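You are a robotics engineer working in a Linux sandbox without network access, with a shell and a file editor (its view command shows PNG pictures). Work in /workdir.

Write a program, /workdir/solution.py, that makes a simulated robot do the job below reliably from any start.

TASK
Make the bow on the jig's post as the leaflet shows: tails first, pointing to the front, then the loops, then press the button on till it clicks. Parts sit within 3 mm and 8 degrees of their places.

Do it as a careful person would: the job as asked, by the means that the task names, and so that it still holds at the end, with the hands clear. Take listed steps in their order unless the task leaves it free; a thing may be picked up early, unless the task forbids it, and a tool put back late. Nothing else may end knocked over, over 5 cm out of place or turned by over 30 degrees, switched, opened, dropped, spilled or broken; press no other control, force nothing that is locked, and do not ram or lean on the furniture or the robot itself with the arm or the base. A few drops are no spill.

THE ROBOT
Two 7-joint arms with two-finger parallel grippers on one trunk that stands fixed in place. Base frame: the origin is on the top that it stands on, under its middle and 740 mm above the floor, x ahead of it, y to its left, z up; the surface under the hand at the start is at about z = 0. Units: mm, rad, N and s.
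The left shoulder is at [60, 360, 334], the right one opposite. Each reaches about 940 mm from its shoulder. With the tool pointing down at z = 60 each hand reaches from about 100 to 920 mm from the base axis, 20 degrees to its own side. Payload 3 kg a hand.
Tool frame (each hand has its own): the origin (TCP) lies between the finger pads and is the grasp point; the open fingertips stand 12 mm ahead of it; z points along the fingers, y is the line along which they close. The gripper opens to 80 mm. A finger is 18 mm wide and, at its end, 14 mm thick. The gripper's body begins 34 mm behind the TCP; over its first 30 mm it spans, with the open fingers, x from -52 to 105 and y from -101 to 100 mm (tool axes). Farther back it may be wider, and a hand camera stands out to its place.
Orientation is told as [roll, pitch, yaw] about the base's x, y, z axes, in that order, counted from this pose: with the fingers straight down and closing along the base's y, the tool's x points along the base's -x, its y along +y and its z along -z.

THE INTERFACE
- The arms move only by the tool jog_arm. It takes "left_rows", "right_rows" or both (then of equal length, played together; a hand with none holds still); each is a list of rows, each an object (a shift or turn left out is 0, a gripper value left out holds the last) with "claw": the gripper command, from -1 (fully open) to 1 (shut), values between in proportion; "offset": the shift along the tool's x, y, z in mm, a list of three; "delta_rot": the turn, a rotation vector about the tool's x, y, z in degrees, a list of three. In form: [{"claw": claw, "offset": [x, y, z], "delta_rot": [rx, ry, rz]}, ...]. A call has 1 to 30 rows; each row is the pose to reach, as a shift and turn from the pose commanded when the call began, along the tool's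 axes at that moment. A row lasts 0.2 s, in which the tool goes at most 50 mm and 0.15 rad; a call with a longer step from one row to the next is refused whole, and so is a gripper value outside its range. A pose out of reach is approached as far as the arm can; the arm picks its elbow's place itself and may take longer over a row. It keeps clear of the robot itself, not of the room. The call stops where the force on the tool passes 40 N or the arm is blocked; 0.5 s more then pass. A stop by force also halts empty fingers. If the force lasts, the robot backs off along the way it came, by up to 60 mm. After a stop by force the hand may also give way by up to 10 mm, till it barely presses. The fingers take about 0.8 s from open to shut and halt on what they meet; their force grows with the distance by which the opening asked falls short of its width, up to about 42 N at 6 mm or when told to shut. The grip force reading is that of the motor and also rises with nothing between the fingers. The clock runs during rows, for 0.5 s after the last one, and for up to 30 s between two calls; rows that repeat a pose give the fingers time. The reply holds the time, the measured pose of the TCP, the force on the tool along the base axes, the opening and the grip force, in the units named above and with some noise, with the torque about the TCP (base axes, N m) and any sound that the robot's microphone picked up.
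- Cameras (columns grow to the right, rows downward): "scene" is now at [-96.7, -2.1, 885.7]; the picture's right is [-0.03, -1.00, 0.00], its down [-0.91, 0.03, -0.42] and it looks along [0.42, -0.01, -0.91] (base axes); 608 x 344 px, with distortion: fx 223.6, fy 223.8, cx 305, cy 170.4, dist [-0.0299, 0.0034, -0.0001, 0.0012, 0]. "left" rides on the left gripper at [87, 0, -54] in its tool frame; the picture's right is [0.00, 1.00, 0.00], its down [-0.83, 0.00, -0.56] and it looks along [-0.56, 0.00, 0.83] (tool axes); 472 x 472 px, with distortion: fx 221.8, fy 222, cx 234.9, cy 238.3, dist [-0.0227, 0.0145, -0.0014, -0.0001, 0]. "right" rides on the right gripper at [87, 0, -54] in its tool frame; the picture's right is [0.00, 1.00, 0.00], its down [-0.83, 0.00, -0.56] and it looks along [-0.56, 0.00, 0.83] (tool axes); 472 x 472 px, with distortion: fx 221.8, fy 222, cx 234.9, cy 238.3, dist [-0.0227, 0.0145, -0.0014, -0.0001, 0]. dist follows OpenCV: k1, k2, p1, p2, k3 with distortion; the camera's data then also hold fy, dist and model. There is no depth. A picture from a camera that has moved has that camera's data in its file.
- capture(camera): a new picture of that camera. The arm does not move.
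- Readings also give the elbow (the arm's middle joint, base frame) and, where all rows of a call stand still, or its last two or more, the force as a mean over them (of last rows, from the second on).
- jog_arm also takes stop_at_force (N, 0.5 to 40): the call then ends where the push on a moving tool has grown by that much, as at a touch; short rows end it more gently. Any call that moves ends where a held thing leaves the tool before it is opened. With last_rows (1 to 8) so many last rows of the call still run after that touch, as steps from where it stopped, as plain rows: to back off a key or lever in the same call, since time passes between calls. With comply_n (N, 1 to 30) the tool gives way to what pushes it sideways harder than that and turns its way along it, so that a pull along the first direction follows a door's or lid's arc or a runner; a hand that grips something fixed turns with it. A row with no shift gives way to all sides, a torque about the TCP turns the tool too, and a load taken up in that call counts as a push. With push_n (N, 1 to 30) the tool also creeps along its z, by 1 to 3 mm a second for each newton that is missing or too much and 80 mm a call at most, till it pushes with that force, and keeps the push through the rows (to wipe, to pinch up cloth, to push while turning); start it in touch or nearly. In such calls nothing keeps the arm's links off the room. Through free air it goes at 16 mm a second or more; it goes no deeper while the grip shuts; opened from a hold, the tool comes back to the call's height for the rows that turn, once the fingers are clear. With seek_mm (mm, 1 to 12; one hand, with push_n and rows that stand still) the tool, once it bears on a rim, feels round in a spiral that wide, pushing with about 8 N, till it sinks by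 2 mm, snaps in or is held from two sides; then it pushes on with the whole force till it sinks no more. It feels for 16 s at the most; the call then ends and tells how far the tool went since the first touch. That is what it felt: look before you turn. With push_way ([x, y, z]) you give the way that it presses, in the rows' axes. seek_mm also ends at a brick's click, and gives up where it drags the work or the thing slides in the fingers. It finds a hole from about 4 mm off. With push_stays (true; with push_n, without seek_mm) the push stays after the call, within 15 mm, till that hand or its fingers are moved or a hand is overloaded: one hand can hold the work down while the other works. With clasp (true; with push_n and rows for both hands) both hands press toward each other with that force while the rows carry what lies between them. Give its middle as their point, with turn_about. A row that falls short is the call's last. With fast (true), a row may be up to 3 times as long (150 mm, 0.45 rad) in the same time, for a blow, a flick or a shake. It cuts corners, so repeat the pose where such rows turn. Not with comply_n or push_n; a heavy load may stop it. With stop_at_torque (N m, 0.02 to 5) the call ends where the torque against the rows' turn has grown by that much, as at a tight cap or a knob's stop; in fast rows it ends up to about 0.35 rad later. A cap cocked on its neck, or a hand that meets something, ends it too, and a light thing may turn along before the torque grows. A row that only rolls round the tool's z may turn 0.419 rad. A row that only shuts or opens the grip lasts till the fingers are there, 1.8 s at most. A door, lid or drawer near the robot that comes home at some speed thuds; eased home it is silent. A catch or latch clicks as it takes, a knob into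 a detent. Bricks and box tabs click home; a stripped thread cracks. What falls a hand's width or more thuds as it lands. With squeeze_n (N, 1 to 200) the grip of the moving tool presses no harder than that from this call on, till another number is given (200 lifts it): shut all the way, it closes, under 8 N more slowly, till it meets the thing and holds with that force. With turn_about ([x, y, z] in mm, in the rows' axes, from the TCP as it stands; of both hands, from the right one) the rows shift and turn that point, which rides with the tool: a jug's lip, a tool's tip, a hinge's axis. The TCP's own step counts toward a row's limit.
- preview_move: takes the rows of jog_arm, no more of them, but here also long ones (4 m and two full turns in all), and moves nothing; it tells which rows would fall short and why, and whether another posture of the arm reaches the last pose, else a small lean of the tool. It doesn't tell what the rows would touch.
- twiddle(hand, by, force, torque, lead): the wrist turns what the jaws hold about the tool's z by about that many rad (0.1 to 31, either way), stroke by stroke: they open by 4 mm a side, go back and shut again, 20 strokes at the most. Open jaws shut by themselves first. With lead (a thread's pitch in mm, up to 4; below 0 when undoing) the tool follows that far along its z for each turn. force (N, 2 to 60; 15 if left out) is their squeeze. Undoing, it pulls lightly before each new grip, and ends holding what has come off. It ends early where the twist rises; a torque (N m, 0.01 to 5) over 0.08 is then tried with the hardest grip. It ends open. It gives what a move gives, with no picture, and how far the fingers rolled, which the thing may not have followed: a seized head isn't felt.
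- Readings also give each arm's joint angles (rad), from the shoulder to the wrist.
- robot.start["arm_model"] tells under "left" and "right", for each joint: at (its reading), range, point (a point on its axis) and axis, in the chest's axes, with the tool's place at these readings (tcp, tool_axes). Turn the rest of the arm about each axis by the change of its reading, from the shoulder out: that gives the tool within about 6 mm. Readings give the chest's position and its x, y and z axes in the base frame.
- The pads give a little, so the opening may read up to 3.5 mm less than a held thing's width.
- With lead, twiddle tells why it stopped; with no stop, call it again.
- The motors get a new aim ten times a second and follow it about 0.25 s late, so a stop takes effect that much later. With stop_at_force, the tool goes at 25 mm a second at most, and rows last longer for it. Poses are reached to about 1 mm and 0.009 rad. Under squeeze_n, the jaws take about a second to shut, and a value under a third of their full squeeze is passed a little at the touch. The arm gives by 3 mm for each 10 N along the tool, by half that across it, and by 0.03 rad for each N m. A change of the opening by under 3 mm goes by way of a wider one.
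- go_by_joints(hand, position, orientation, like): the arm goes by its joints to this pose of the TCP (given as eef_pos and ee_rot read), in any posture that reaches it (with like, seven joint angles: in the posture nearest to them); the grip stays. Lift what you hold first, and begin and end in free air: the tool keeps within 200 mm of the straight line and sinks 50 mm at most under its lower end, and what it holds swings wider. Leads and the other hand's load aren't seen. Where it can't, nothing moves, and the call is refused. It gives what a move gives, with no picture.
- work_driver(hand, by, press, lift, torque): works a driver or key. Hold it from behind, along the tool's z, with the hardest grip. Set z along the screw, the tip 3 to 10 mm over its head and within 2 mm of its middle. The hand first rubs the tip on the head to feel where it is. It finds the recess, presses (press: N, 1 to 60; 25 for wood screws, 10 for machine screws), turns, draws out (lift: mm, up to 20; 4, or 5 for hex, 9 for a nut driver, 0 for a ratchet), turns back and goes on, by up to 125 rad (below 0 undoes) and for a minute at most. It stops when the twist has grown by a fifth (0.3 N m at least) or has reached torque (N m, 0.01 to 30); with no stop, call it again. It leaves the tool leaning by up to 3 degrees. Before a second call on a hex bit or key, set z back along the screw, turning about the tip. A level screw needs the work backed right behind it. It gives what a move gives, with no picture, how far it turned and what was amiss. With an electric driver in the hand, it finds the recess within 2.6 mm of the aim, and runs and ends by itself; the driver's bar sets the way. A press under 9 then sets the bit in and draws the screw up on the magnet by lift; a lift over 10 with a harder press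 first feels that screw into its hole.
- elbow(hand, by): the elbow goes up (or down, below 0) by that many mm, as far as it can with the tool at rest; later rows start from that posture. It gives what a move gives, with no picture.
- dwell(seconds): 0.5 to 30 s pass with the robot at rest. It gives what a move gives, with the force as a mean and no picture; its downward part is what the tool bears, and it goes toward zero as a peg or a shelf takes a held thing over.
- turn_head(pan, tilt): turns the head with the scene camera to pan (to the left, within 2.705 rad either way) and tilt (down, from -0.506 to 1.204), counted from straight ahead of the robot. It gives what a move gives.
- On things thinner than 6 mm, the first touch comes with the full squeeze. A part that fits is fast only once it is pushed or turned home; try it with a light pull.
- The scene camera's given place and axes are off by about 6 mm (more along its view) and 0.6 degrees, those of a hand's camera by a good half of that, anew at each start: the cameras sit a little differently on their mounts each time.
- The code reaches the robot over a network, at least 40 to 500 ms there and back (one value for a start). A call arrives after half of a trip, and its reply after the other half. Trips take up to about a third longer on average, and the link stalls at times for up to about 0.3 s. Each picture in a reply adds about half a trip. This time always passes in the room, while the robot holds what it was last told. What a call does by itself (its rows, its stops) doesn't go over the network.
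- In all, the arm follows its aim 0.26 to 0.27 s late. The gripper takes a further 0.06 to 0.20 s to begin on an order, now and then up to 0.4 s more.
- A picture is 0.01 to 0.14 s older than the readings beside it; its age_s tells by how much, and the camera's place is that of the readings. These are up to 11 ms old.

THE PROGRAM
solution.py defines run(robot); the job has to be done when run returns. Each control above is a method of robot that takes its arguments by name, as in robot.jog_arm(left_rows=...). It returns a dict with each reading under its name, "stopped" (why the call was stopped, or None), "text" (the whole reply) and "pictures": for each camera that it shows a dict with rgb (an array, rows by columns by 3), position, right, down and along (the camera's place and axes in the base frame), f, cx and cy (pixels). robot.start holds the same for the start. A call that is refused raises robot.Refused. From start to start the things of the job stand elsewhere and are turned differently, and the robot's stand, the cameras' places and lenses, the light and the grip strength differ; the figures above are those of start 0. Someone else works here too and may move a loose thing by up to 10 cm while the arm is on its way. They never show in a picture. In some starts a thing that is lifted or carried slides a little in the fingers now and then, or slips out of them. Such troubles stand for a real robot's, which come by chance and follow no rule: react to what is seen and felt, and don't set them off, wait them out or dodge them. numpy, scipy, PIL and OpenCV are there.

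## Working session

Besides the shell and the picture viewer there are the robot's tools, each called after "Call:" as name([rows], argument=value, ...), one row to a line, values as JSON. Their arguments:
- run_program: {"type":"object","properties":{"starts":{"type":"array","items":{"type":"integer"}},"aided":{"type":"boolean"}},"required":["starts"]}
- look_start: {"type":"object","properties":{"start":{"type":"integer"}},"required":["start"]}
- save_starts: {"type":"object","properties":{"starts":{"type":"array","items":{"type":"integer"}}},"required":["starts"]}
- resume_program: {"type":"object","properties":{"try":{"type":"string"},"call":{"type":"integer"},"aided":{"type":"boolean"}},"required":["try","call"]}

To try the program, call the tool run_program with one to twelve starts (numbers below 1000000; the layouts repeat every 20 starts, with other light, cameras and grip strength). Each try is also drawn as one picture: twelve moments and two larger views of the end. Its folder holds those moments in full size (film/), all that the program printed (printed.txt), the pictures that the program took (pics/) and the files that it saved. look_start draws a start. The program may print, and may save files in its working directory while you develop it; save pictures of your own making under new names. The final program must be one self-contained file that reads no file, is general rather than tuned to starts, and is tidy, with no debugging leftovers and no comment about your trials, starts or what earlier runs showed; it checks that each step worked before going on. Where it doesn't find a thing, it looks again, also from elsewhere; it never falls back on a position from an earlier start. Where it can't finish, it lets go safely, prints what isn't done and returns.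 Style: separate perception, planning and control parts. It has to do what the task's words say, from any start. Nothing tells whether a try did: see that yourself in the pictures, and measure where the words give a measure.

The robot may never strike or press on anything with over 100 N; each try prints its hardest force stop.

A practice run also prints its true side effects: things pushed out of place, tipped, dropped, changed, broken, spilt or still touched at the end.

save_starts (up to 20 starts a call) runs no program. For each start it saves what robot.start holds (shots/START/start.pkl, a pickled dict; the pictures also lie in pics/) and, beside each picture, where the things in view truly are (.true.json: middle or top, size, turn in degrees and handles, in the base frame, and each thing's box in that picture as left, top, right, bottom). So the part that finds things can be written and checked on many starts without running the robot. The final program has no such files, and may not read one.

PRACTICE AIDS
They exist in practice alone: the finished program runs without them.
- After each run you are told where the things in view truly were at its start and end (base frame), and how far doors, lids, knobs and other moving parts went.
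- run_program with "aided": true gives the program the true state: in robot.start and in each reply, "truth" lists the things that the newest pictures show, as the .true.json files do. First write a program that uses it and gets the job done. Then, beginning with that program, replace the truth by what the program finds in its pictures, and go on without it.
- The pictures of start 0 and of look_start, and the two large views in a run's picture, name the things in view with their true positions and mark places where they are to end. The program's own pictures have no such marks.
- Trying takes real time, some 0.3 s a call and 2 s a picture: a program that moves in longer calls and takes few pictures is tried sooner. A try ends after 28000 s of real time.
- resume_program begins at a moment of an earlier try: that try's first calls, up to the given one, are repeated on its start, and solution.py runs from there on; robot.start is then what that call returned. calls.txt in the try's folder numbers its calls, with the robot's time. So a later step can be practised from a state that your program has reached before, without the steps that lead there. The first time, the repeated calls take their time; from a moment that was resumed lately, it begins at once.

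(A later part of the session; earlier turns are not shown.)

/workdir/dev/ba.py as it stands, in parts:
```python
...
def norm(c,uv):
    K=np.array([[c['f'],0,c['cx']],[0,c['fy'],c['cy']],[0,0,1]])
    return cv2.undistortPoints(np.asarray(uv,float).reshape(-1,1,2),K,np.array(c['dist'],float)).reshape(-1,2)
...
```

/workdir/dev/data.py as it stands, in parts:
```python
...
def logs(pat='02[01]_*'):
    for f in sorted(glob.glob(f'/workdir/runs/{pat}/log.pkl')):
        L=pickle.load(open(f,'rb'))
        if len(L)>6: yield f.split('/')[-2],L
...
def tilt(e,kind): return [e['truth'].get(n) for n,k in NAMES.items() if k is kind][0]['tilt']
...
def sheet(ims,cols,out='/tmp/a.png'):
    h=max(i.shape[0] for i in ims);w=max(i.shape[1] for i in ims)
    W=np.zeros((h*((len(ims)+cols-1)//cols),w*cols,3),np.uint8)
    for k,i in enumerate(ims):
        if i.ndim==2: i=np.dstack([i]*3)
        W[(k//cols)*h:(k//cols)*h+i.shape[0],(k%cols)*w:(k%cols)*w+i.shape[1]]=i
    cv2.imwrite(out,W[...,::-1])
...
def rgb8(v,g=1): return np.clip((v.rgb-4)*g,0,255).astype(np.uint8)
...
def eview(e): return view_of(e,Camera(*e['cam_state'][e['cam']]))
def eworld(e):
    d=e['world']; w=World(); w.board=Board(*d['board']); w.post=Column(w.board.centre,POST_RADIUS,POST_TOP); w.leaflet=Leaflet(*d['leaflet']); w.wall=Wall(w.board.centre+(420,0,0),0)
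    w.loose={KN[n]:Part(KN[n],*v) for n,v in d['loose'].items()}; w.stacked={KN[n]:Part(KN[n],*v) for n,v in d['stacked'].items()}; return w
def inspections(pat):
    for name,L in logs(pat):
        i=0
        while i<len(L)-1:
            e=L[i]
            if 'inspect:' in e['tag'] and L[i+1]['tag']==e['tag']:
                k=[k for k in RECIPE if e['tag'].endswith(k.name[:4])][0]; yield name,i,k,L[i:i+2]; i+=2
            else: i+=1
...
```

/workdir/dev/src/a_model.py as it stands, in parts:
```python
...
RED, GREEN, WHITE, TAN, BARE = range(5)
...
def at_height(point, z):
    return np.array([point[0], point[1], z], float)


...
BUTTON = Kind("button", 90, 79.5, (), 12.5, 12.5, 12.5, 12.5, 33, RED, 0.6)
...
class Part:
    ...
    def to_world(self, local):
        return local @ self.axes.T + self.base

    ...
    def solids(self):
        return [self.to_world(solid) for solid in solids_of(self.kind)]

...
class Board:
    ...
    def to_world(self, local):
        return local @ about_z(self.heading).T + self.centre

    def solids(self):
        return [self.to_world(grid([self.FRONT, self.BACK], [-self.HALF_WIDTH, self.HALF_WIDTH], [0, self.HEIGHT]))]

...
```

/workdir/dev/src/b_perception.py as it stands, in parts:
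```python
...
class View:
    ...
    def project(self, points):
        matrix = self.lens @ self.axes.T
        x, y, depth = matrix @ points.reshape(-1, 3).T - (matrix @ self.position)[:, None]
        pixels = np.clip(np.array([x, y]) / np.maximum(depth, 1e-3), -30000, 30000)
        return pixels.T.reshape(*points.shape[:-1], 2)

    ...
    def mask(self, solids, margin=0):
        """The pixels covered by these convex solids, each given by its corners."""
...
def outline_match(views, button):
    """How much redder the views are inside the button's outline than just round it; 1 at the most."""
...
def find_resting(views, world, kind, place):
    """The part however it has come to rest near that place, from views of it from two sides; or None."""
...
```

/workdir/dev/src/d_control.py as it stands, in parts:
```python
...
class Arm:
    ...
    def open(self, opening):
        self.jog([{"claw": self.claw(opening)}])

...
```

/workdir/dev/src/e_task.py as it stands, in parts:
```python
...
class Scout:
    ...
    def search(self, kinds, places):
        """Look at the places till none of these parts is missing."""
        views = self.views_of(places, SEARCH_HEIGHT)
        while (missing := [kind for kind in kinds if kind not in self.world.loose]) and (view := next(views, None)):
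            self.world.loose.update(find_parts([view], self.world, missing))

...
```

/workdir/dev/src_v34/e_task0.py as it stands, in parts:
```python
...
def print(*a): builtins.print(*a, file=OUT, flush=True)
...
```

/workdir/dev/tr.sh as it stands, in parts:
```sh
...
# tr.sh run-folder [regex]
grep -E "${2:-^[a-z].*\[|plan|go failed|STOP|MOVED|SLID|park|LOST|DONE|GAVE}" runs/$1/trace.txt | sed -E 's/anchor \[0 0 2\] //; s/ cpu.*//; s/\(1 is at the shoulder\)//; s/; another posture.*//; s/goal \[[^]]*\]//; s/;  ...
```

Call:
run_program(starts=[140,143,144,146,147,150], aided=true)

```text
start 140: the program ran to its end; ended at 282 s after 199 calls; force stops 0; side effects: none; picture: runs/039_start140/film.png
truly, at the start (base frame, mm): banded ribbon tails middle [434.0, 306.0, 6.0], turned -113.0 degrees; snowflake ribbon loops middle [197.0, 267.0, 15.0], turned -112.0 degrees; red striped ribbon loops middle [174.0, -207.0, 15.0], turned -62.0 degrees; dotted ribbon loops middle [303.0, -236.0, 15.0], turned -85.0 degrees; small lime ribbon loops middle [467.0, -249.0, 20.0], turned -118.0 degrees; red bow button middle [489.0, -362.0, 17.0], turned -75.0 degrees; bow leaflet middle [643.0, 34.0, 133.0], turned -89.0 degrees
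truly, at the end (base frame, mm): banded ribbon tails middle [305.0, 19.0, 25.0], turned -89.0 degrees; snowflake ribbon loops middle [360.0, 20.0, 46.0], turned -59.0 degrees; red striped ribbon loops middle [360.0, 19.0, 58.0], turned -119.0 degrees; dotted ribbon loops middle [360.0, 20.0, 70.0], turned 179.0 degrees; small lime ribbon loops middle [360.0, 20.0, 87.0], turned -90.0 degrees; red bow button middle [335.0, 31.0, 81.0], turned 54.0 degrees
Stopped: no hand can take the button.
Not done: the button: not on the post.
true turns [1, 1, 1, -1, 0] calls 199 recover

start 143: the program ran to its end; ended at 183 s after 140 calls; force stops 0; side effects: none; picture: runs/039_start143/film.png
truly, at the start (base frame, mm): banded ribbon tails middle [354.0, 328.0, 6.0], turned -88.0 degrees; snowflake ribbon loops middle [200.0, 334.0, 15.0], turned -109.0 degrees; red striped ribbon loops middle [147.0, -199.0, 15.0], turned -67.0 degrees; dotted ribbon loops middle [280.0, -248.0, 15.0], turned -104.0 degrees; small lime ribbon loops middle [402.0, -194.0, 20.0], turned -81.0 degrees; red bow button middle [373.0, -309.0, 17.0], turned 132.0 degrees; bow leaflet middle [583.0, 96.0, 133.0], turned -89.0 degrees; green bow back middle [310.0, 20.0, 51.0], turned -90.0 degrees
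truly, at the end (base frame, mm): banded ribbon tails middle [254.0, 19.0, 25.0], turned -89.0 degrees; snowflake ribbon loops middle [309.0, 20.0, 46.0], turned 120.0 degrees; red striped ribbon loops middle [147.0, -197.0, 15.0], turned -67.0 degrees; dotted ribbon loops middle [280.0, -248.0, 15.0], turned -104.0 degrees; small lime ribbon loops middle [402.0, -194.0, 20.0], turned -81.0 degrees; red bow button middle [373.0, -309.0, 17.0], turned 132.0 degrees; bow leaflet middle [583.0, 96.0, 133.0], turned -89.0 degrees
Stopped: the striped loops couldn't be put back.
Not done: the striped loops: not on the post; the dotted loops: not on the post; the lime loops: not on the post; the button: not on the post.
true turns [1, 0, 53, 76, 9] calls 140 !go !go

start 144: the program ran to its end; ended at 365 s after 226 calls; force stops 0; side effects: none; picture: runs/039_start144/film.png
truly, at the start (base frame, mm): banded ribbon tails middle [480.0, 415.0, 6.0], turned -97.0 degrees; snowflake ribbon loops middle [252.0, 423.0, 15.0], turned 89.0 degrees; red striped ribbon loops middle [154.0, -74.0, 15.0], turned -111.0 degrees; dotted ribbon loops middle [346.0, -196.0, 15.0], turned -94.0 degrees; small lime ribbon loops middle [443.0, -132.0, 20.0], turned -79.0 degrees; red bow button middle [463.0, -243.0, 17.0], turned -106.0 degrees; bow leaflet middle [602.0, 74.0, 133.0], turned -87.0 degrees; green bow back middle [360.0, 120.0, 51.0], turned -90.0 degrees
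truly, at the end (base frame, mm): banded ribbon tails middle [304.0, 119.0, 25.0], turned -89.0 degrees; snowflake ribbon loops middle [360.0, 119.0, 47.0], turned -60.0 degrees; red striped ribbon loops middle [360.0, 119.0, 59.0], turned -120.0 degrees; dotted ribbon loops middle [360.0, 119.0, 71.0], turned -180.0 degrees; small lime ribbon loops middle [360.0, 118.0, 88.0], turned -90.0 degrees; red bow button middle [374.0, 58.0, 69.0], turned -111.0 degrees
Stopped: no hand can take the button.
Not done: the button: not on the post.
true turns [1, 0, 0, 0, 0] calls 226 !take recover

start 146: the program ran to its end; ended at 336 s after 214 calls; force stops 0; side effects: none; picture: runs/039_start146/film.png
truly, at the start (base frame, mm): banded ribbon tails middle [414.0, 426.0, 6.0], turned 120.0 degrees; snowflake ribbon loops middle [226.0, 459.0, 15.0], turned -75.0 degrees; red striped ribbon loops middle [120.0, -117.0, 15.0], turned -107.0 degrees; dotted ribbon loops middle [306.0, -190.0, 15.0], turned -105.0 degrees; small lime ribbon loops middle [404.0, -124.0, 20.0], turned 99.0 degrees; red bow button middle [515.0, -162.0, 17.0], turned -84.0 degrees; bow leaflet middle [601.0, 90.0, 133.0], turned -89.0 degrees; green bow back middle [310.0, 120.0, 51.0], turned -90.0 degrees
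truly, at the end (base frame, mm): banded ribbon tails middle [255.0, 119.0, 25.0], turned -90.0 degrees; snowflake ribbon loops middle [310.0, 120.0, 46.0], turned 120.0 degrees; red striped ribbon loops middle [310.0, 119.0, 58.0], turned -120.0 degrees; dotted ribbon loops middle [310.0, 120.0, 70.0], turned 1.0 degrees; small lime ribbon loops middle [310.0, 120.0, 87.0], turned 100.0 degrees; red bow button middle [334.0, 147.0, 78.0], turned 30.0 degrees
Stopped: no hand can take the button.
Not done: the button: not on the post.
true turns [0, 0, 0, 1, 10] calls 214 recover

start 147: the program ran to its end; ended at 469 s after 285 calls; force stops 0; side effects: none; picture: runs/039_start147/film.png
truly, at the start (base frame, mm): banded ribbon tails middle [435.0, 380.0, 6.0], turned -90.0 degrees; snowflake ribbon loops middle [243.0, 405.0, 15.0], turned -87.0 degrees; red striped ribbon loops middle [135.0, -134.0, 15.0], turned 92.0 degrees; dotted ribbon loops middle [266.0, -193.0, 15.0], turned -102.0 degrees; small lime ribbon loops middle [516.0, -157.0, 20.0], turned -23.0 degrees; red bow button middle [456.0, -240.0, 17.0], turned -83.0 degrees; bow leaflet middle [616.0, 150.0, 133.0], turned -90.0 degrees; green bow back middle [360.0, 120.0, 51.0], turned -90.0 degrees
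truly, at the end (base frame, mm): banded ribbon tails middle [305.0, 120.0, 25.0], turned -90.0 degrees; snowflake ribbon loops middle [360.0, 120.0, 46.0], turned 120.0 degrees; red striped ribbon loops middle [360.0, 120.0, 58.0], turned 60.0 degrees; dotted ribbon loops middle [361.0, 120.0, 70.0], turned -179.0 degrees; small lime ribbon loops middle [360.0, 120.0, 87.0], turned 97.0 degrees; red bow button middle [380.0, 142.0, 75.0], turned 14.0 degrees
Stopped: no hand can take the button.
Not done: the button: not on the post.
true turns [0, 0, 0, 1, 7] calls 285 STOP seek STOP seek STOP seek !thread put_back recover

start 150: the program ran to its end; ended at 318 s after 234 calls; force stops 0; side effects: bow button on the floor; picture: runs/039_start150/film.png
truly, at the start (base frame, mm): banded ribbon tails middle [461.0, 483.0, 6.0], turned -101.0 degrees; snowflake ribbon loops middle [212.0, 430.0, 15.0], turned -63.0 degrees; red striped ribbon loops middle [212.0, -182.0, 15.0], turned -95.0 degrees; dotted ribbon loops middle [306.0, -195.0, 15.0], turned -82.0 degrees; small lime ribbon loops middle [470.0, -163.0, 20.0], turned -104.0 degrees; red bow button middle [390.0, -275.0, 17.0], turned -68.0 degrees; bow leaflet middle [642.0, 108.0, 133.0], turned -92.0 degrees; green bow back middle [360.0, 120.0, 51.0], turned -90.0 degrees
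truly, at the end (base frame, mm): banded ribbon tails middle [304.0, 120.0, 25.0], turned -90.0 degrees; snowflake ribbon loops middle [359.0, 120.0, 46.0], turned -61.0 degrees; red striped ribbon loops middle [359.0, 120.0, 58.0], turned -119.0 degrees; dotted ribbon loops middle [360.0, 120.0, 70.0], turned -179.0 degrees; small lime ribbon loops middle [359.0, 120.0, 87.0], turned -89.0 degrees
Stopped: no hand can take the button.
Not done: the button: not on the post.
true turns [0, -1, 1, 1, 1] calls 234 recover
```

```bash
cd /workdir; sed -n '/add(stri/,$p' runs/039_start143/trace.txt | cut -c1-220; echo ======; sed -n '/add(butt/,$p' runs/039_start147/trace.txt | grep -v "pic \|< hover\|> inspect\|< inspect\|> recheck\|> find_again\|= find_resting\|> approach\|< approach\|> lower_to\|< lower_to"| cut -c1-220
```

```text
 > add(stri) call 95
   > approach(stri[ 145.  -196.8    0. ] h113) call 95
     > hover(Plan(left 170/0 w22 post stri[309.8  19.5  45.5] h60 c57)) call 95
     < hover -> True 
     > recheck(left stri[ 145.  -196.8    0. ] h113) call 99
       pic 18 left call 100
       = find_parts([stri]) -> {stri[ 146.7 -199.1    0. ] h113 ERR[-0.3 -0.1  0.  -0.1] tilt0} 
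     < recheck -> stri[ 146.7 -199.1    0. ] h113 ERR[-0.3 -0.1  0.  -0.1] tilt0 
   < approach -> Plan(left 170/0 w22 post stri[309.8  19.5  45.5] h60 c57) 
   > lower_to(left Pose[ 147. -199.   14.  -77.    0.    0.]) call 101
     = feel_down(left Pose[ 147. -199.   14.  -77.    0.    0.] 4) -> -1.0 
   < lower_to -> True 
   > take(left Plan(left 170/0 w22 post stri[309.8  19.5  45.5] h60 c57)) call 106
     pic 19 left call 108
     = measure_part(stri[ 146.1 -199.3    0. ] h113) -> stri[ 146.5 -199.2    0. ] h113 ERR[ 0.5 -0.2  0.  -0.1] tilt0 
   < take -> True 
   > carry(left Plan(left 170/0 w22 post stri[309.8  19.5  45.5] h60 c57)) call 108
     preview:  1: the arm would meet the other arm; short by 5.0 mm and 0.0 rad; another posture of the arm reaches the last pose)
     preview:  1: the arm would meet the other arm; short by 5.0 mm and 0.0 rad; another posture of the arm reaches the last pose)
     preview:  1: the arm would meet the other arm; short by 5.0 mm and 0.0 rad; another posture of the arm reaches the last pose)
     preview:  1: the arm would meet the other arm; short by 5.0 mm and 0.0 rad; another posture of the arm reaches the last pose)
     preview:  1: the arm would meet the other arm; short by 5.0 mm and 0.0 rad; another posture of the arm reaches the last pose)
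     elbow left [0.899, 0.588, 0.489, 2.121, -0.515, 0.553, 0.421]
     preview:  1: the arm would meet the other arm; short by 4.0 mm and 0.0 rad; another posture of the arm reaches the last pose)
     preview:  1: the arm would meet the other arm; short by 4.0 mm and 0.0 rad; another posture of the arm reaches the last pose)
     preview:  1: the arm would meet the other arm; short by 4.0 mm and 0.0 rad; another posture of the arm reaches the last pose)
     preview:  1: the arm would meet the other arm; short by 4.0 mm and 0.0 rad; another posture of the arm reaches the last pose)
     preview:  1: the arm would meet the other arm; short by 4.0 mm and 0.0 rad; another posture of the arm reaches the last pose)
     = go(left Pose[ 310.   19.  113. -130.    0.   -0.]) -> False 
        at Pose[ 147. -199.   59.  -77.    0.   -0.] [0.899, 0.588, 0.489, 2.121, -0.515, 0.553, 0.421]
   < carry -> False 
   > put_back(left stri[ 146.7 -199.1    0. ] h113) call 120
     preview:  1: the arm would meet the other arm; short by 4.0 mm and 0.0 rad; another posture of the arm reaches the last pose)
     preview:  1: the arm would meet the other arm; short by 4.0 mm and 0.0 rad; another posture of the arm reaches the last pose)
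     preview:  1: the arm would meet the other arm; short by 4.0 mm and 0.0 rad; another posture of the arm reaches the last pose)
     preview:  1: the arm would meet the other arm; short by 4.0 mm and 0.0 rad; another posture of the arm reaches the last pose)
     preview:  1: the arm would meet the other arm; short by 4.0 mm and 0.0 rad; another posture of the arm reaches the last pose)
     elbow left [1.037, 0.546, 0.358, 2.133, -0.367, 0.524, 0.323]
     preview:  1: the arm would meet the other arm; short by 4.0 mm and 0.0 rad; another posture of the arm reaches the last pose)
     preview:  1: the arm would meet the other arm; short by 4.0 mm and 0.0 rad; another posture of the arm reaches the last pose)
     preview:  1: the arm would meet the other arm; short by 4.0 mm and 0.0 rad; another posture of the arm reaches the last pose)
     preview:  1: the arm would meet the other arm; short by 4.0 mm and 0.0 rad; another posture of the arm reaches the last pose)
     preview:  1: the arm would meet the other arm; short by 4.0 mm and 0.0 rad; another posture of the arm reaches the last pose)
     = go(left Pose[ 147. -199.   68.  -77.   -0.   -0.]) -> False 
        at Pose[ 147. -199.   62.  -77.    0.   -0.] [1.037, 0.546, 0.358, 2.133, -0.367, 0.524, 0.323]
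 > withdraw() call 132
   = feel_down(left Pose[ 147. -199.   13.  -77.    0.   -0.] 4 3) -> 0.0 
 true turns [1, 0, 53, 76, 9] calls 140 !go !go
======
 > add(butt) call 243
     > hover(Plan(right 0/15 w24 post butt[360.  119.5  79.5] h90 c1)) call 243
       = find_parts([butt]) -> {butt[ 455.7 -241.4    0. ] h0 ERR[-0.3 -1.4  0.   0. ] tilt0} 
     < recheck -> butt[ 455.7 -241.4    0. ] h0 ERR[-0.3 -1.4  0.   0. ] tilt0 
     = feel_down(right Pose[ 456. -241.   25.   90.   15.    0.] 4) -> -0.6 
   > take(right Plan(right 0/15 w24 post butt[360.  119.5  79.5] h90 c1)) call 250
     = measure_part(butt[ 456.9 -241.4    0. ] h90) -> butt[ 457.4 -241.4    0. ] h90 ERR[ 0.4 -1.4  0.   0. ] tilt0 
   < take -> True 
   > carry(right Plan(right 0/15 w24 post butt[360.  119.5  79.5] h90 c1)) call 252
   < carry -> True 
   RIG dropped 35.82512068401704
   > recover(right butt) call 258
     > find_dropped(butt [369.6  85.  122.9]) call 261
       < find_again -> butt[384.8 153.2  76.4] h258 t[84.  0.] ERR[ 4.8 11.2 17.9 -0. ] tilt138 cpu 24
 > withdraw() call 281
 true turns [0, 0, 0, 1, 7] calls 285 STOP seek STOP seek STOP seek !thread put_back recover
```

```bash
cd /workdir; for f in $(grep -l "left the tool" runs/*/trace.txt); do grep -B2 -A4 "left the tool" $f | grep -v "pic \|find_dropped" | cut -c1-130 | grep "STOP\|carry(\| at Pose\|= go" | sed 's/stopped in //; s/the held.*//' | tr -s ' ' | tr '\n' ' ' | cut -c1-330; echo " [$f]"; done; ls runs/*/trace.txt | wc -l
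```

```text
 STOP row 7 (left hand):  
 [runs/021_start31/trace.txt]
 STOP row 10 (left hand):  
 [runs/021_start34/trace.txt]
 STOP row 6 (left hand):  
 [runs/021_start37/trace.txt]
 > carry(right Plan(right 10/35 w22 post tail[309.5 119.5 19. ] h0 c69)) call 30  STOP 31 row 4 (right hand):   = go(right Pose[311. 120. 117. 7. 35. 0.]) -> False   at Pose[365. 397. 71. 220. 35. 0.] [0.944, 1.079, 0.363, 1.253, -1.225, 0.545, -1.806] 
 [runs/023_start46/trace.txt]
 > carry(left Plan(left 0/30 w22 post snow[359.9 120.2 37.7] h-60 c20)) call 65  STOP 68 row 9 (left hand):   = go(left Pose[361. 119. 117. -60. 30. 0.]) -> False   at Pose[308. 284. 72. 2. 30. 1.] [0.161, 0.068, 0.075, 2.808, 0.169, 0.785, 0.112] 
 [runs/025_start59/trace.txt]
 > carry(right Plan(right 0/25 w22 post dott[359.9 120.1 55. ] h0 c6)) call 100  STOP 103 row 8 (right hand):   = go(right Pose[359. 120. 116. 1. 25. -0.]) -> False   at Pose[345. 29. 106. 16. 25. -1.] [0.576, 0.382, 0.293, 2.183, 0.148, 0.969, 0.487] 
 [runs/028_start59/trace.txt]
 > carry(left Plan(left 0/25 w22 SHIFT tail[471.3 566. 0. ] h349 c9)) call 87  STOP 88 row 4 (left hand):   = go(left Pose[472. 566. 72. -11. 25. -0.]) -> False   at Pose[514. 566. 72. -11. 25. -0.] [-0.337, 0.476, -0.028, 2.108, -0.255, 0.948, -0.365]  > carry(left Plan(left 0/30 w22 post snow[360. 320.3 37.7] h-60 c29)) call 1
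 [runs/032_start42/trace.txt]
 > carry(left Plan(left 0/40 w22 post tail[359.5 20. 19. ] h0 c5)) call 44  STOP 47 row 7 (left hand):   = go(left Pose[363. 20. 117. 1. 40. -0.]) -> False   at Pose[403. 175. 116. 12. 40. 0.] [0.175, 0.269, 0.169, 2.346, 0.333, 1.162, 0.332]  > carry(left Plan(left 0/40 w22 post tail[359.5 20. 19. ] h0 c5)) call 68  STOP 71 row
 [runs/036_start117/trace.txt]
 STOP 31 row 1 (left hand):   = go(right Pose[ 431. -280. 340. 12. 0. 0.]) -> False   at Pose[ 440. -378. 338. -3. 0. 0.] [0.002, -0.522, -0.047, 2.571, -0.024, 1.096, 0.019]  > carry(right Plan(right 0/15 w24 post butt[360. 20.3 79.5] h90 c1)) call 231  STOP 234 row 12 (right hand):   = go(right Pose[360. 21. 125. 90. 15. 0.]) 
 [runs/037_start140/trace.txt]
 > carry(right Plan(right 0/-15 w24 post butt[360. 319.9 79.5] h90 c11)) call 164  STOP 167 row 11 (right hand):   = go(right Pose[360. 320. 125. 90. -15. 0.]) -> False   at Pose[391. 211. 130. 90. -14. 0.] [0.874, 0.532, 0.166, 1.955, 0.126, 0.456, -0.674] 
 [runs/037_start142/trace.txt]
 > carry(left Plan(left -10/30 w22 post snow[310.1 19.6 37.7] h-60 c40)) call 80  STOP 83 row 16 (left hand):   = go(left Pose[310. 20. 117. -69. 30. -0.]) -> False   at Pose[302. 91. 98. -43. 30. -0.] [0.323, 0.227, 0.483, 2.475, -0.077, 0.993, 0.134]  > carry(left Plan(left 180/30 w22 SHIFT snow[295.9 217.8 0. ] h181 c15)) cal
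 [runs/037_start143/trace.txt]
 > carry(right Plan(right 0/15 w24 post butt[360. 119.9 79.5] h90 c1)) call 160  STOP 163 row 11 (right hand):   = go(right Pose[360. 121. 125. 90. 15. -0.]) -> False   at Pose[443. 76. 134. 90. 15. 0.] [0.569, 0.496, 0.346, 1.918, -0.384, 1.007, -0.426] 
 [runs/037_start145/trace.txt]
 > carry(left Plan(left 0/40 w22 post tail[359.4 19.8 19. ] h1 c4)) call 27  STOP 30 row 9 (left hand):   = go(left Pose[361. 20. 116. 1. 40. 0.]) -> False   at Pose[383. 112. 120. 2. 40. 0.] [0.422, 0.302, 0.089, 2.274, 0.337, 1.21, 0.323] 
 [runs/037_start149/trace.txt]
 STOP 32 row 7 (right hand):   = go(right Pose[ 366. -277. 105. 43. 57. 0.]) -> False   at Pose[ 367. -284. 90. 46. 49. -0.] [0.295, 0.291, 0.108, 2.447, -0.347, 1.236, -0.136]  = go(right Pose[ 366. -277. 105. 73. 57. 0.]) -> False   at Pose[ 367. -284. 90. 46. 49. -0.] [0.295, 0.291, 0.108, 2.447, -0.347, 1.236, -0.136] 
 [runs/038_start143/trace.txt]
85
```

```bash
cd /workdir; grep -n "SEEK" runs/039_start147/trace.txt | head -1; n=$(grep -n "SEEK" runs/039_start147/trace.txt | head -1 | cut -d: -f1); sed -n "$((n-28)),$((n+62))p" runs/039_start147/trace.txt | cut -c1-200; grep -B12 -A8 "take -> False" runs/039_start144/trace.txt | cut -c1-200
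```

```text
73:       SEEK time_s: 131.7 left_eef_pos: [364.5, 122.9, 42.6] left_ee_rot: [-0.016, 0.694, 0.314] left_wrist_force: [-0.3, -1.1, 0.8] left_mean force: [0.12, 0.49, 7.65] left_ft_torque: [-0.05, -0.01, 0.01] left_grip_width: 20.2 left_finger_force: 22.6 left_joint angles: [-0.349, 0.572, 0.759, 2.426, 0.108, 0.81
   < put_down -> True 
   > approach(tail[450.1 417.9   0. ] h30) call 57
     > hover(Plan(left 20/40 w22 post tail[360.  119.5  19. ] h0 c15)) call 57
     < hover -> True 
     > recheck(left tail[450.1 417.9   0. ] h30) call 60
       pic 13 left call 61
       = find_parts([tail]) -> {tail[449.7 416.1   0. ] h30 ERR[ 0.2 -0.9  0.   0.1] tilt0} 
     < recheck -> tail[449.7 416.1   0. ] h30 ERR[ 0.2 -0.9  0.   0.1] tilt0 
   < approach -> Plan(left 20/40 w22 post tail[360.  119.5  19. ] h0 c15) 
   > lower_to(left Pose[452. 418.  17.  50.  40.   0.]) call 62
     = feel_down(left Pose[452. 418.  17.  50.  40.   0.] 4) -> 0.4 
   < lower_to -> True 
   > take(left Plan(left 20/40 w22 post tail[360.  119.5  19. ] h0 c15)) call 67
     pic 14 left call 69
     = measure_part(tail[449.2 416.4  -0. ] h30) -> tail[448.2 415.1  -0. ] h31 ERR[ 0.2 -0.8 -0.   0.1] tilt0 
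   < take -> True 
   > carry(left Plan(left 20/40 w22 post tail[360.  119.5  19. ] h0 c15)) call 69
   < carry -> True 
   > seat(left Plan(left 20/40 w22 post tail[360.  119.5  19. ] h0 c15)) call 72
     > review_hold(left) call 72
       pic 15 left call 73
       = measure_part(tail[357.3 121.9  99.3] h0) -> None 
     > thread(left Pose[364. 121.  36.  19.  40.  -0.] Plan(left 20/40 w22 post tail[360.  119.5  19. ] h0 c15)) call 76
       = feel_down(left Pose[364. 121.  36.  19.  40.  -0.] 6 3) -> 6.0 
          force [0.3, 0.1, 0.6] off [0.5 0.2 6. ] [-0.351, 0.579, 0.763, 2.421, 0.106, 0.817, 0.675] stopped in row 5 (left hand): the force on the tool changed 
       = feel_down(left Pose[364. 121.  36.  19.  40.  -0.] 10 2) -> 5.9 
          force [0.9, 0.7, 2.4] off [0.4 0.2 5.9] [-0.349, 0.579, 0.761, 2.421, 0.106, 0.817, 0.675] stopped in row 4 (left hand): the force on the tool changed 
       STOP 80 stopped in row 1 (left hand): it sank and bears again, or is held from two sides; the commanded pose is now the measured one
       SEEK time_s: 131.7 left_eef_pos: [364.5, 122.9, 42.6] left_ee_rot: [-0.016, 0.694, 0.314] left_wrist_force: [-0.3, -1.1, 0.8] left_mean force: [0.12, 0.49, 7.65] left_ft_torque: [-0.05, -0.01, 
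       = feel_down(left Pose[364. 123.  36.  19.  40.  -0.] 10 2) -> 6.0 
          force [0.4, -0.2, 2.8] off [ 0.2 -0.2  6. ] [-0.346, 0.576, 0.756, 2.423, 0.11, 0.819, 0.658] stopped in row 4 (left hand): the force on the tool changed 
       STOP 82 stopped in row 1 (left hand): it sank and bears again, or is held from two sides; the commanded pose is now the measured one
       SEEK time_s: 139.7 left_eef_pos: [366.2, 121.4, 42.4] left_ee_rot: [0.0, 0.708, 0.333] left_wrist_force: [-1.0, 0.5, 2.5] left_mean force: [-0.04, -1.42, 7.98] left_ft_torque: [0.01, 0.01, 0.01
       = feel_down(left Pose[366. 121.  36.  19.  40.  -0.] 10 2) -> 6.0 
          force [-1.2, 0.1, 1.9] off [0. 0. 6.] [-0.333, 0.579, 0.745, 2.409, 0.119, 0.831, 0.661] stopped in row 3 (left hand): the force on the tool changed 
       STOP 84 stopped in row 1 (left hand): it sank and bears again, or is held from two sides; the commanded pose is now the measured one
       SEEK time_s: 146.1 left_eef_pos: [364.3, 122.7, 42.2] left_ee_rot: [-0.01, 0.7, 0.316] left_wrist_force: [1.7, -1.2, 1.1] left_mean force: [-1.33, 0.45, 7.25] left_ft_torque: [0.01, 0.0, 0.01] 
       = feel_down(left Pose[364. 123.  36.  19.  40.  -0.] 10 2) -> 5.7 
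          force [0.1, -0.2, 1.1] off [ 0.  -0.1  5.7] [-0.332, 0.571, 0.744, 2.421, 0.122, 0.822, 0.648] stopped in row 3 (left hand): the force on the tool changed 
     < thread -> False 
   < seat -> False 
   > put_back(left tail[449.7 416.1   0. ] h30) call 85
     > put_down(left tail[449.7 416.1   0. ] h30) call 88
       = feel_down(left Pose[452. 419.  18.  49.  40.  -0.] 4 3) -> 4.6 
     < put_down -> True 
   > straighten() call 92
   > approach(tail[449.7 416.1   0. ] h30) call 92
     > hover(Plan(left 20/45 w22 post tail[360.  119.5  19. ] h0 c17)) call 92
     < hover -> True 
     > recheck(left tail[449.7 416.1   0. ] h30) call 94
       pic 16 left call 95
       = find_parts([tail]) -> {tail[450.8 413.4   0. ] h26 ERR[-0.6 -0.2  0.   0.5] tilt0, snow[243.5 404.1   0. ] h93 ERR[ 0.5 -0.9  0.  -0.3] tilt0} 
     < recheck -> tail[450.8 413.4   0. ] h26 ERR[-0.6 -0.2  0.   0.5] tilt0 
   < approach -> Plan(left 20/45 w22 post tail[360.  119.5  19. ] h0 c17) 
   > lower_to(left Pose[454. 416.  17.  46.  45.   0.]) call 96
     = feel_down(left Pose[454. 416.  17.  46.  45.   0.] 4) -> 0.1 
   < lower_to -> True 
   > take(left Plan(left 20/45 w22 post tail[360.  119.5  19. ] h0 c17)) call 100
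     pic 17 left call 102
     = measure_part(tail[450.4 413.8  -0. ] h26) -> tail[449.2 412.4  -0. ] h26 ERR[-0.2 -0.2 -3.  -0.3] tilt3 
   < take -> True 
   > carry(left Plan(left 20/45 w22 post tail[360.  119.5  19. ] h0 c17)) call 102
   < carry -> True 
   > seat(left Plan(left 20/45 w22 post tail[360.  119.5  19. ] h0 c17)) call 105
     > review_hold(left) call 105
       pic 18 left call 106
       = measure_part(tail[360.9 118.6 102.1] h0) -> tail[361.6 118.5 102.1] h0 ERR[-0.4  0.5 -2.9  0.4] tilt3 
     > thread(left Pose[365. 122.  36.  21.  45.  -0.] Plan(left 20/45 w22 post tail[360.  119.5  19. ] h0 c17)) call 109
       = feel_down(left Pose[365. 122.  36.  21.  45.  -0.] 6 3) -> 0.8 
     < thread -> True 
     > on_post(tail left) call 114
       pic 19 left call 115
       = measure_part(tail[360.  119.5  19. ] h0 180.0) -> tail[360.  119.5  19. ] h0 ERR[ 0.  -0.5  0.   0.4] tilt1 
     < on_post -> tail[360.  119.5  19. ] h0 ERR[ 0.  -0.5  0.   0.4] tilt1 
   < seat -> True 
   > align(tail) call 115
 > add(snow) call 115
   > approach(snow[243.5 404.1   0. ] h93) call 115
     > hover(Plan(left -20/30 w22 SHIFT snow[283.5 404.1   0. ] h93 c81)) call 115
     < hover -> True 
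     > recheck(left snow[243.5 404.1   0. ] h93) call 117
       pic 20 left call 118
       = find_parts([snow]) -> {snow[243.6 404.1   0. ] h93 ERR[ 0.6 -0.9  0.   0.2] tilt0} 
     < recheck -> snow[243.6 404.1   0. ] h93 ERR[ 0.6 -0.9  0.   0.2] tilt0 
   < approach -> Plan(left -20/30 w22 SHIFT snow[283.5 404.1   0. ] h93 c81) 
   > lower_to(left Pose[244. 405.  17.  73.  30.   0.]) call 119
     = feel_down(left Pose[244. 405.  17.  73.  30.   0.] 4) -> 0.4 
   < lower_to -> True 
   > take(left Plan(left -20/30 w22 SHIFT snow[283.5 404.1   0. ] h93 c81)) call 123
     pic 21 left call 125
     = measure_part(snow[243.6 404.1   0. ] h93) -> snow[243.8 404.3   0. ] h94 ERR[-0.2 -0.7  0.  -0.5] tilt0 
   > approach(tail[534.  406.6   0. ] h354) call 16
     > hover(Plan(left 10/30 w22 SHIFT tail[534.  406.6   0. ] h384 c13)) call 16
     < hover -> True 
     > recheck(left tail[534.  406.6   0. ] h354) call 18
       pic 7 left call 19
       = find_parts([tail]) -> {tail[534.8 408.1   0. ] h354 ERR[-0.8 -0.   0.   0.5] tilt0} 
     < recheck -> tail[534.8 408.1   0. ] h354 ERR[-0.8 -0.   0.   0.5] tilt0 
   < approach -> Plan(left 10/30 w22 SHIFT tail[534.  406.6   0. ] h384 c13) 
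   > lower_to(left Pose[536. 408.  17.   4.  30.   0.]) call 20
     = feel_down(left Pose[536. 408.  17.   4.  30.   0.] 4) -> 0.6 
   < lower_to -> True 
   > take(left Plan(left 10/30 w22 SHIFT tail[534.  406.6   0. ] h384 c13)) call 25
   < take -> False 
   > approach(tail[534.8 408.1   0. ] h354) call 28
     > hover(Plan(left 0/25 w22 SHIFT tail[534.8 408.1   0. ] h384 c10)) call 28
     < hover -> True 
     > recheck(left tail[534.8 408.1   0. ] h354) call 30
       pic 8 left call 31
       = find_parts([tail]) -> {tail[505.5 456.    0. ] h353 ERR[-1.1 -0.1  0.   0. ] tilt0} 
     < recheck -> tail[505.5 456.    0. ] h353 ERR[-1.1 -0.1  0.   0. ] tilt0 
   > approach(tail[505.5 456.    0. ] h353) call 31
```

```bash
cd /workdir; cat > /tmp/b8.py <<'EOF'
exec(open('/workdir/dev/data.py').read())
ims=[]
for s in (140,144,146,147):
    name,L=next(logs(f'039_start{s}'))
    sel=[(i,e) for i,e in enumerate(L) if 'inspect:butt' in e['tag']][-2:]
    for i,e in sel:
        v=eview(e); T=e['seen']['red bow button']; w=eworld(e); c=at_height(w.post.centre,75); u=v.project(c).astype(int); R=80
        im=cv2.copyMakeBorder(rgb8(v,1.2),R,R,R,R,cv2.BORDER_CONSTANT)[max(0,u[1]):u[1]+2*R,max(0,u[0]):u[0]+2*R]
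        print(name,i,e['tag'],T['centre'],T['tilt'],u)
        if im.size: ims.append(cv2.resize(im,(480,480),interpolation=cv2.INTER_CUBIC))
sheet(ims,4)
EOF
timeout 200 python3 /tmp/b8.py; for s in 140 144 146 147 150; do grep "< find_again" runs/039_start$s/trace.txt | tail -1; done
```

```text
039_start140 32 find_dropped:butt find_again:butt inspect:butt [335.0, 31.0, 81.0] 64 [181 217]
039_start140 33 find_dropped:butt find_again:butt inspect:butt [335.0, 31.0, 81.0] 64 [314 221]
039_start144 41 find_dropped:butt find_again:butt inspect:butt [374.0, 58.0, 69.0] 38 [149 303]
039_start144 42 find_dropped:butt find_again:butt inspect:butt [374.0, 58.0, 69.0] 38 [276 305]
039_start146 37 find_dropped:butt find_again:butt inspect:butt [334.0, 147.0, 78.0] 166 [218 283]
039_start146 38 find_dropped:butt find_again:butt inspect:butt [334.0, 147.0, 78.0] 166 [351 284]
039_start147 44 find_dropped:butt find_again:butt inspect:butt [380.0, 142.0, 75.0] 138 [168 332]
039_start147 45 find_dropped:butt find_again:butt inspect:butt [380.0, 142.0, 75.0] 138 [295 327]
       < find_again -> butt[347.   26.9  68.8] h156 t[57.  0.] ERR[12.  -4.1  4.3  0. ] tilt64 cpu 17
       < find_again -> butt[265.  146.9  31.9] h150 t[84.  0.] ERR[-109.    88.9  -20.6   -0. ] tilt38 cpu 88
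       < find_again -> butt[237.7  65.1  10.4] h216 t[84.  0.] ERR[-96.3 -81.9 -51.1  -0. ] tilt166 cpu 56
       < find_again -> butt[384.8 153.2  76.4] h258 t[84.  0.] ERR[ 4.8 11.2 17.9 -0. ] tilt138 cpu 24
       < find_again -> butt[265.3  93.4  24.4] h213 t[84.  0.] ERR[502.3 710.4  24.4  -0. ] tilt82 cpu 55
```

View /tmp/a.png

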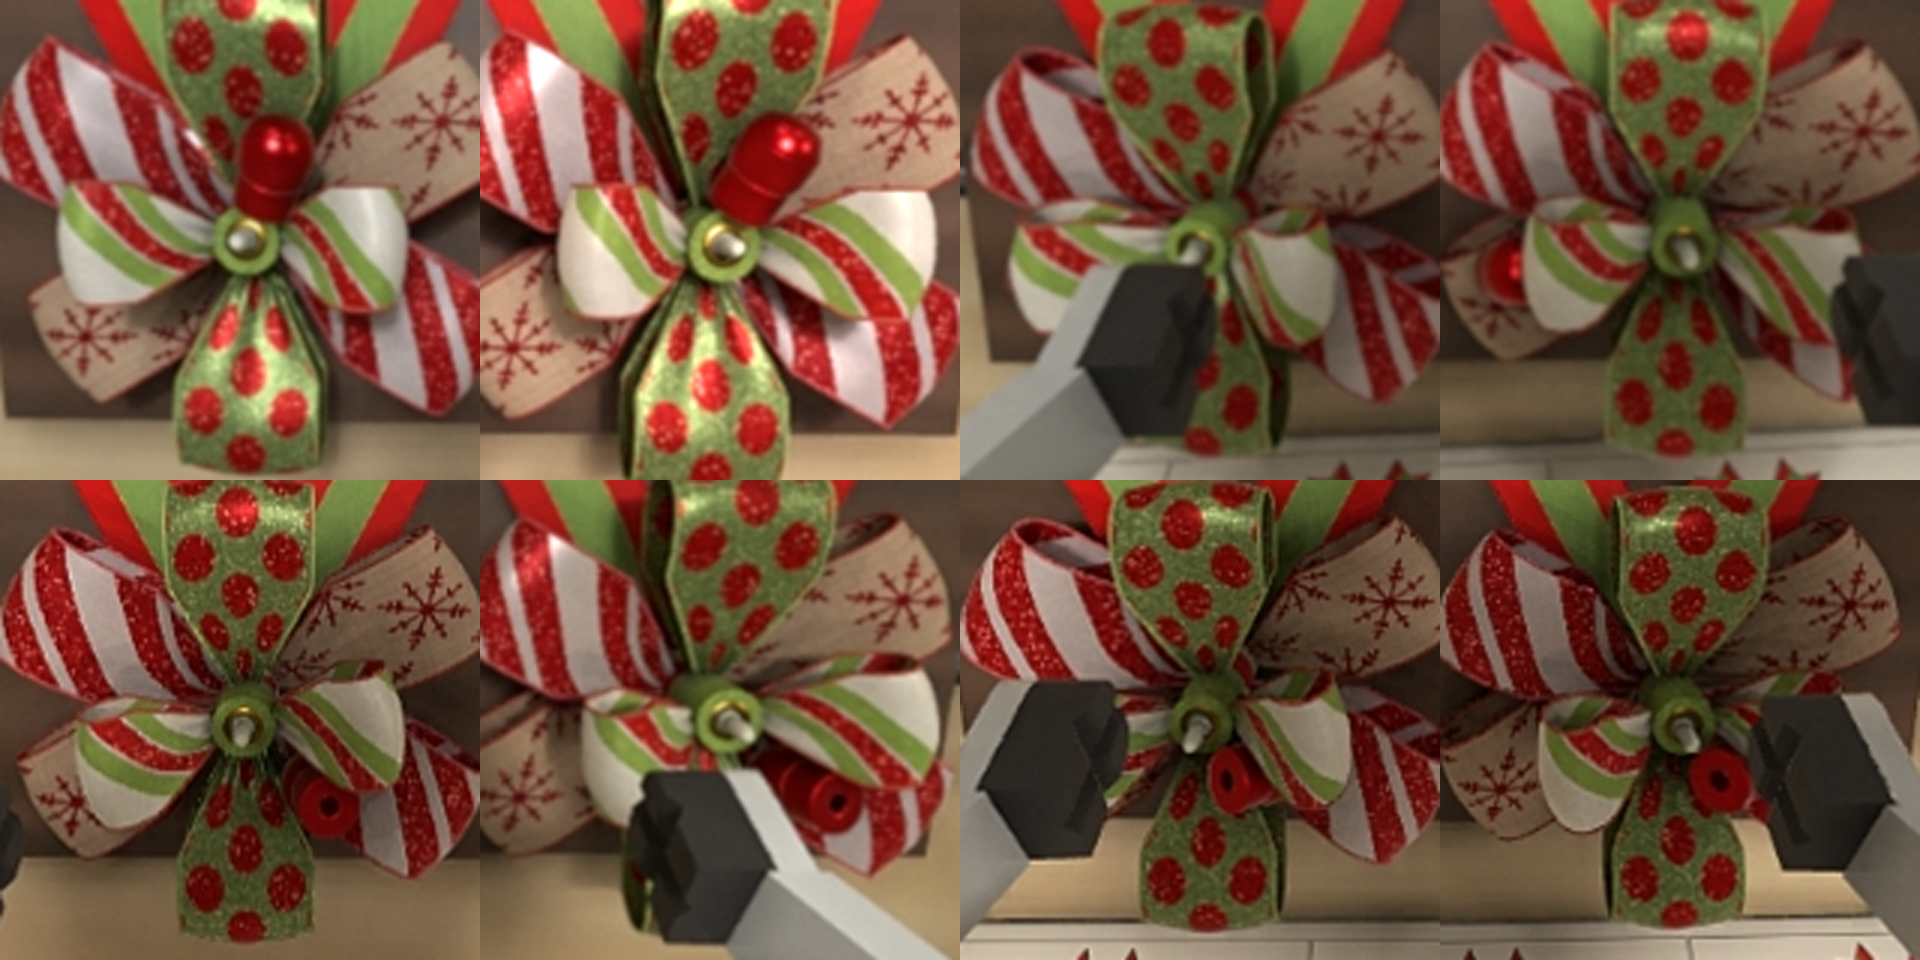

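```bash
cd /workdir; cat > /tmp/s1.py <<'EOF'
import re,glob,numpy as np
num=lambda s:np.array([float(x) for x in re.findall(r'-?\d+\.?\d*',s)])
for f in sorted(glob.glob('/workdir/runs/*/trace.txt')):
    L=open(f).read().splitlines()
    if any('RIG' in l for l in L) and '039' not in f: continue
    for i,l in enumerate(L):
        if 'left the tool' in l:
            try:
                pick=next(x for x in L[i::-1] if '> lower_to' in x); car=next(x for x in L[i::-1] if '> carry' in x)
                fnd=next(x for x in L[i:] if '< find_again' in x or '< recover' in x)
                at=next(x for x in L[i:] if ' at Pose' in x)
                p=num(pick.split('Pose[')[1])[:2]; g=num(car.split('[')[1])[:2]; q=num(fnd.split('[')[1])[:2]; a=num(at.split('[')[1])[:2]
                print(f.split('/')[-2],car.split('[')[0][-10:],re.search(r'row \d+',l)[0],'way %.0f'%np.linalg.norm(g-p),'hand at %.0f'%np.linalg.norm(a-p),'landed from pick %.0f'%np.linalg.norm(q-p),'to goal %.0f'%np.linalg.norm(q-g))
            except Exception as e: print(f,'?',e)
EOF
python3 /tmp/s1.py; grep -l "left the tool" runs/*/printed.txt | wc -l
```

```text
/workdir/runs/021_start31/trace.txt ? 
/workdir/runs/021_start34/trace.txt ? 
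/workdir/runs/021_start37/trace.txt ? 
/workdir/runs/023_start46/trace.txt ? 
/workdir/runs/025_start59/trace.txt ? 
/workdir/runs/028_start59/trace.txt ? 
/workdir/runs/032_start42/trace.txt ? 
/workdir/runs/032_start42/trace.txt ? 
/workdir/runs/032_start42/trace.txt ? 
036_start117  post tail row 7 way 315 hand at 156 landed from pick 37 to goal 347
036_start117  post tail row 7 way 349 hand at 194 landed from pick 63 to goal 319
036_start117  post lime row 1 way 271 hand at 656 landed from pick 1 to goal 271
037_start140 SHIFT tail row 1 way 5 hand at 664 landed from pick 5 to goal 0
037_start140  post butt row 12 way 403 hand at 397 landed from pick 195 to goal 209
037_start142  post butt row 11 way 424 hand at 317 landed from pick 169 to goal 280
037_start143  post snow row 16 way 356 hand at 284 landed from pick 197 to goal 159
037_start143 SHIFT snow row 3 way 30 hand at 1 landed from pick 5 to goal 35
037_start145  post butt row 11 way 424 hand at 354 landed from pick 181 to goal 250
037_start149  post tail row 9 way 325 hand at 233 landed from pick 72 to goal 253
4
```

```bash
cd /workdir; cat > /tmp/b9.py <<'EOF'
exec(open('/workdir/dev/data.py').read())
fb=find_button
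def find_button(views,guesses):
    global LEAST_MATCH
    LEAST_MATCH=0; b=fb(views,guesses)
    ins=[cv2.mean(v.inks,(v.mask(b.solids())*v.open_sight).astype(np.uint8))[RED] for v in views]
    print('   ',len(guesses),b.to_world(np.array([0,0,16.5])).round(0),round(b.tilt[0]),[round(outline_match([v],b),2) for v in views],np.round(ins,2),flush=True); return None
n=0
for name,i,k,es in inspections('039*'):
    if k is not BUTTON: continue
    n+=1
    if n%2!=int(sys.argv[1]): continue
    T=es[0]['seen']['red bow button']; vs=[eview(e) for e in es]; w=eworld(es[0]); place=at_height((vs[0].tcp+vs[1].tcp)/2,0)-(37,0,0)
    print(name,i,T['centre'],T['tilt'],place.round()); find_resting(vs,w,BUTTON,place)
EOF
(OMP_NUM_THREADS=1 timeout 560 python3 /tmp/b9.py 0 > /tmp/m0.txt 2>&1 & OMP_NUM_THREADS=1 timeout 560 python3 /tmp/b9.py 1 > /tmp/m1.txt 2>&1; wait); cat /tmp/m0.txt /tmp/m1.txt
```

```text
039_start144 31 [374.0, 58.0, 69.0] 38 [386.  49.   0.]
    8 [276.  53.  16.] 72 [0.54, 0.54] [0.69 0.68]
039_start144 35 [374.0, 58.0, 69.0] 38 [ 230. -141.    0.]
    8 [276.  52.  12.] 84 [0.59, 0.53] [0.76 0.71]
039_start144 39 [374.0, 58.0, 69.0] 38 [226. 388.   0.]
    8 [246. 165.  52.] 0 [0.73, 0.36] [0.81 0.53]
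039_start146 31 [334.0, 147.0, 78.0] 166 [325.  92.   0.]
    8 [334. 149.  80.] 0 [0.5, 0.42] [0.94 0.98]
039_start146 35 [334.0, 147.0, 78.0] 166 [ 180. -132.    0.]
    8 [224.  55.  12.] 84 [0.59, 0.83] [0.78 0.89]
039_start147 42 [380.0, 142.0, 75.0] 138 [370.  85.   0.]
    8 [379. 134.  84.] 0 [0.63, 0.56] [0.92 0.85]
039_start150 30 [-237.0, -617.0, -727.0] 82 [386.  36.   0.]
    8 [274.  48.  24.] 0 [0.48, 0.41] [0.69 0.59]
039_start150 34 [-237.0, -617.0, -727.0] 82 [ 474. -181.    0.]
039_start150 38 [-237.0, -617.0, -727.0] 82 [267.  94.   0.]
    8 [257. 150.  12.] 84 [0.57, 0.62] [0.74 0.75]
039_start140 32 [335.0, 31.0, 81.0] 64 [359.  10.   0.]
    8 [334.  33.  77.] 63 [0.7, 0.74] [0.95 0.95]
039_start144 33 [374.0, 58.0, 69.0] 38 [239. 118.   0.]
    8 [256. 151.  12.] 84 [0.55, 0.56] [0.72 0.75]
039_start144 37 [374.0, 58.0, 69.0] 38 [ 471. -180.    0.]
    8 [388.  39.  32.] 0 [0.05, 0.26] [0.18 0.31]
039_start144 41 [374.0, 58.0, 69.0] 38 [266. 147.   0.]
    8 [253. 151.  12.] 84 [0.52, 0.57] [0.7  0.75]
039_start146 33 [334.0, 147.0, 78.0] 166 [187. 110.   0.]
    8 [206. 154.  12.] 84 [0.54, 0.55] [0.73 0.75]
039_start146 37 [334.0, 147.0, 78.0] 166 [238.  65.   0.]
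    8 [332. 146.  85.] 84 [0.42, 0.75] [0.77 0.96]
039_start147 44 [380.0, 142.0, 75.0] 138 [239. 119.   0.]
    8 [382. 137.  78.] 84 [0.45, 0.83] [0.62 0.95]
039_start150 32 [-237.0, -617.0, -727.0] 82 [240. 118.   0.]
    8 [255. 150.  19.] 84 [0.56, 0.56] [0.72 0.73]
039_start150 36 [-237.0, -617.0, -727.0] 82 [ 232. -142.    0.]
    8 [252.  82.  29.] 84 [0.49, 0.81] [0.65 0.93]
```

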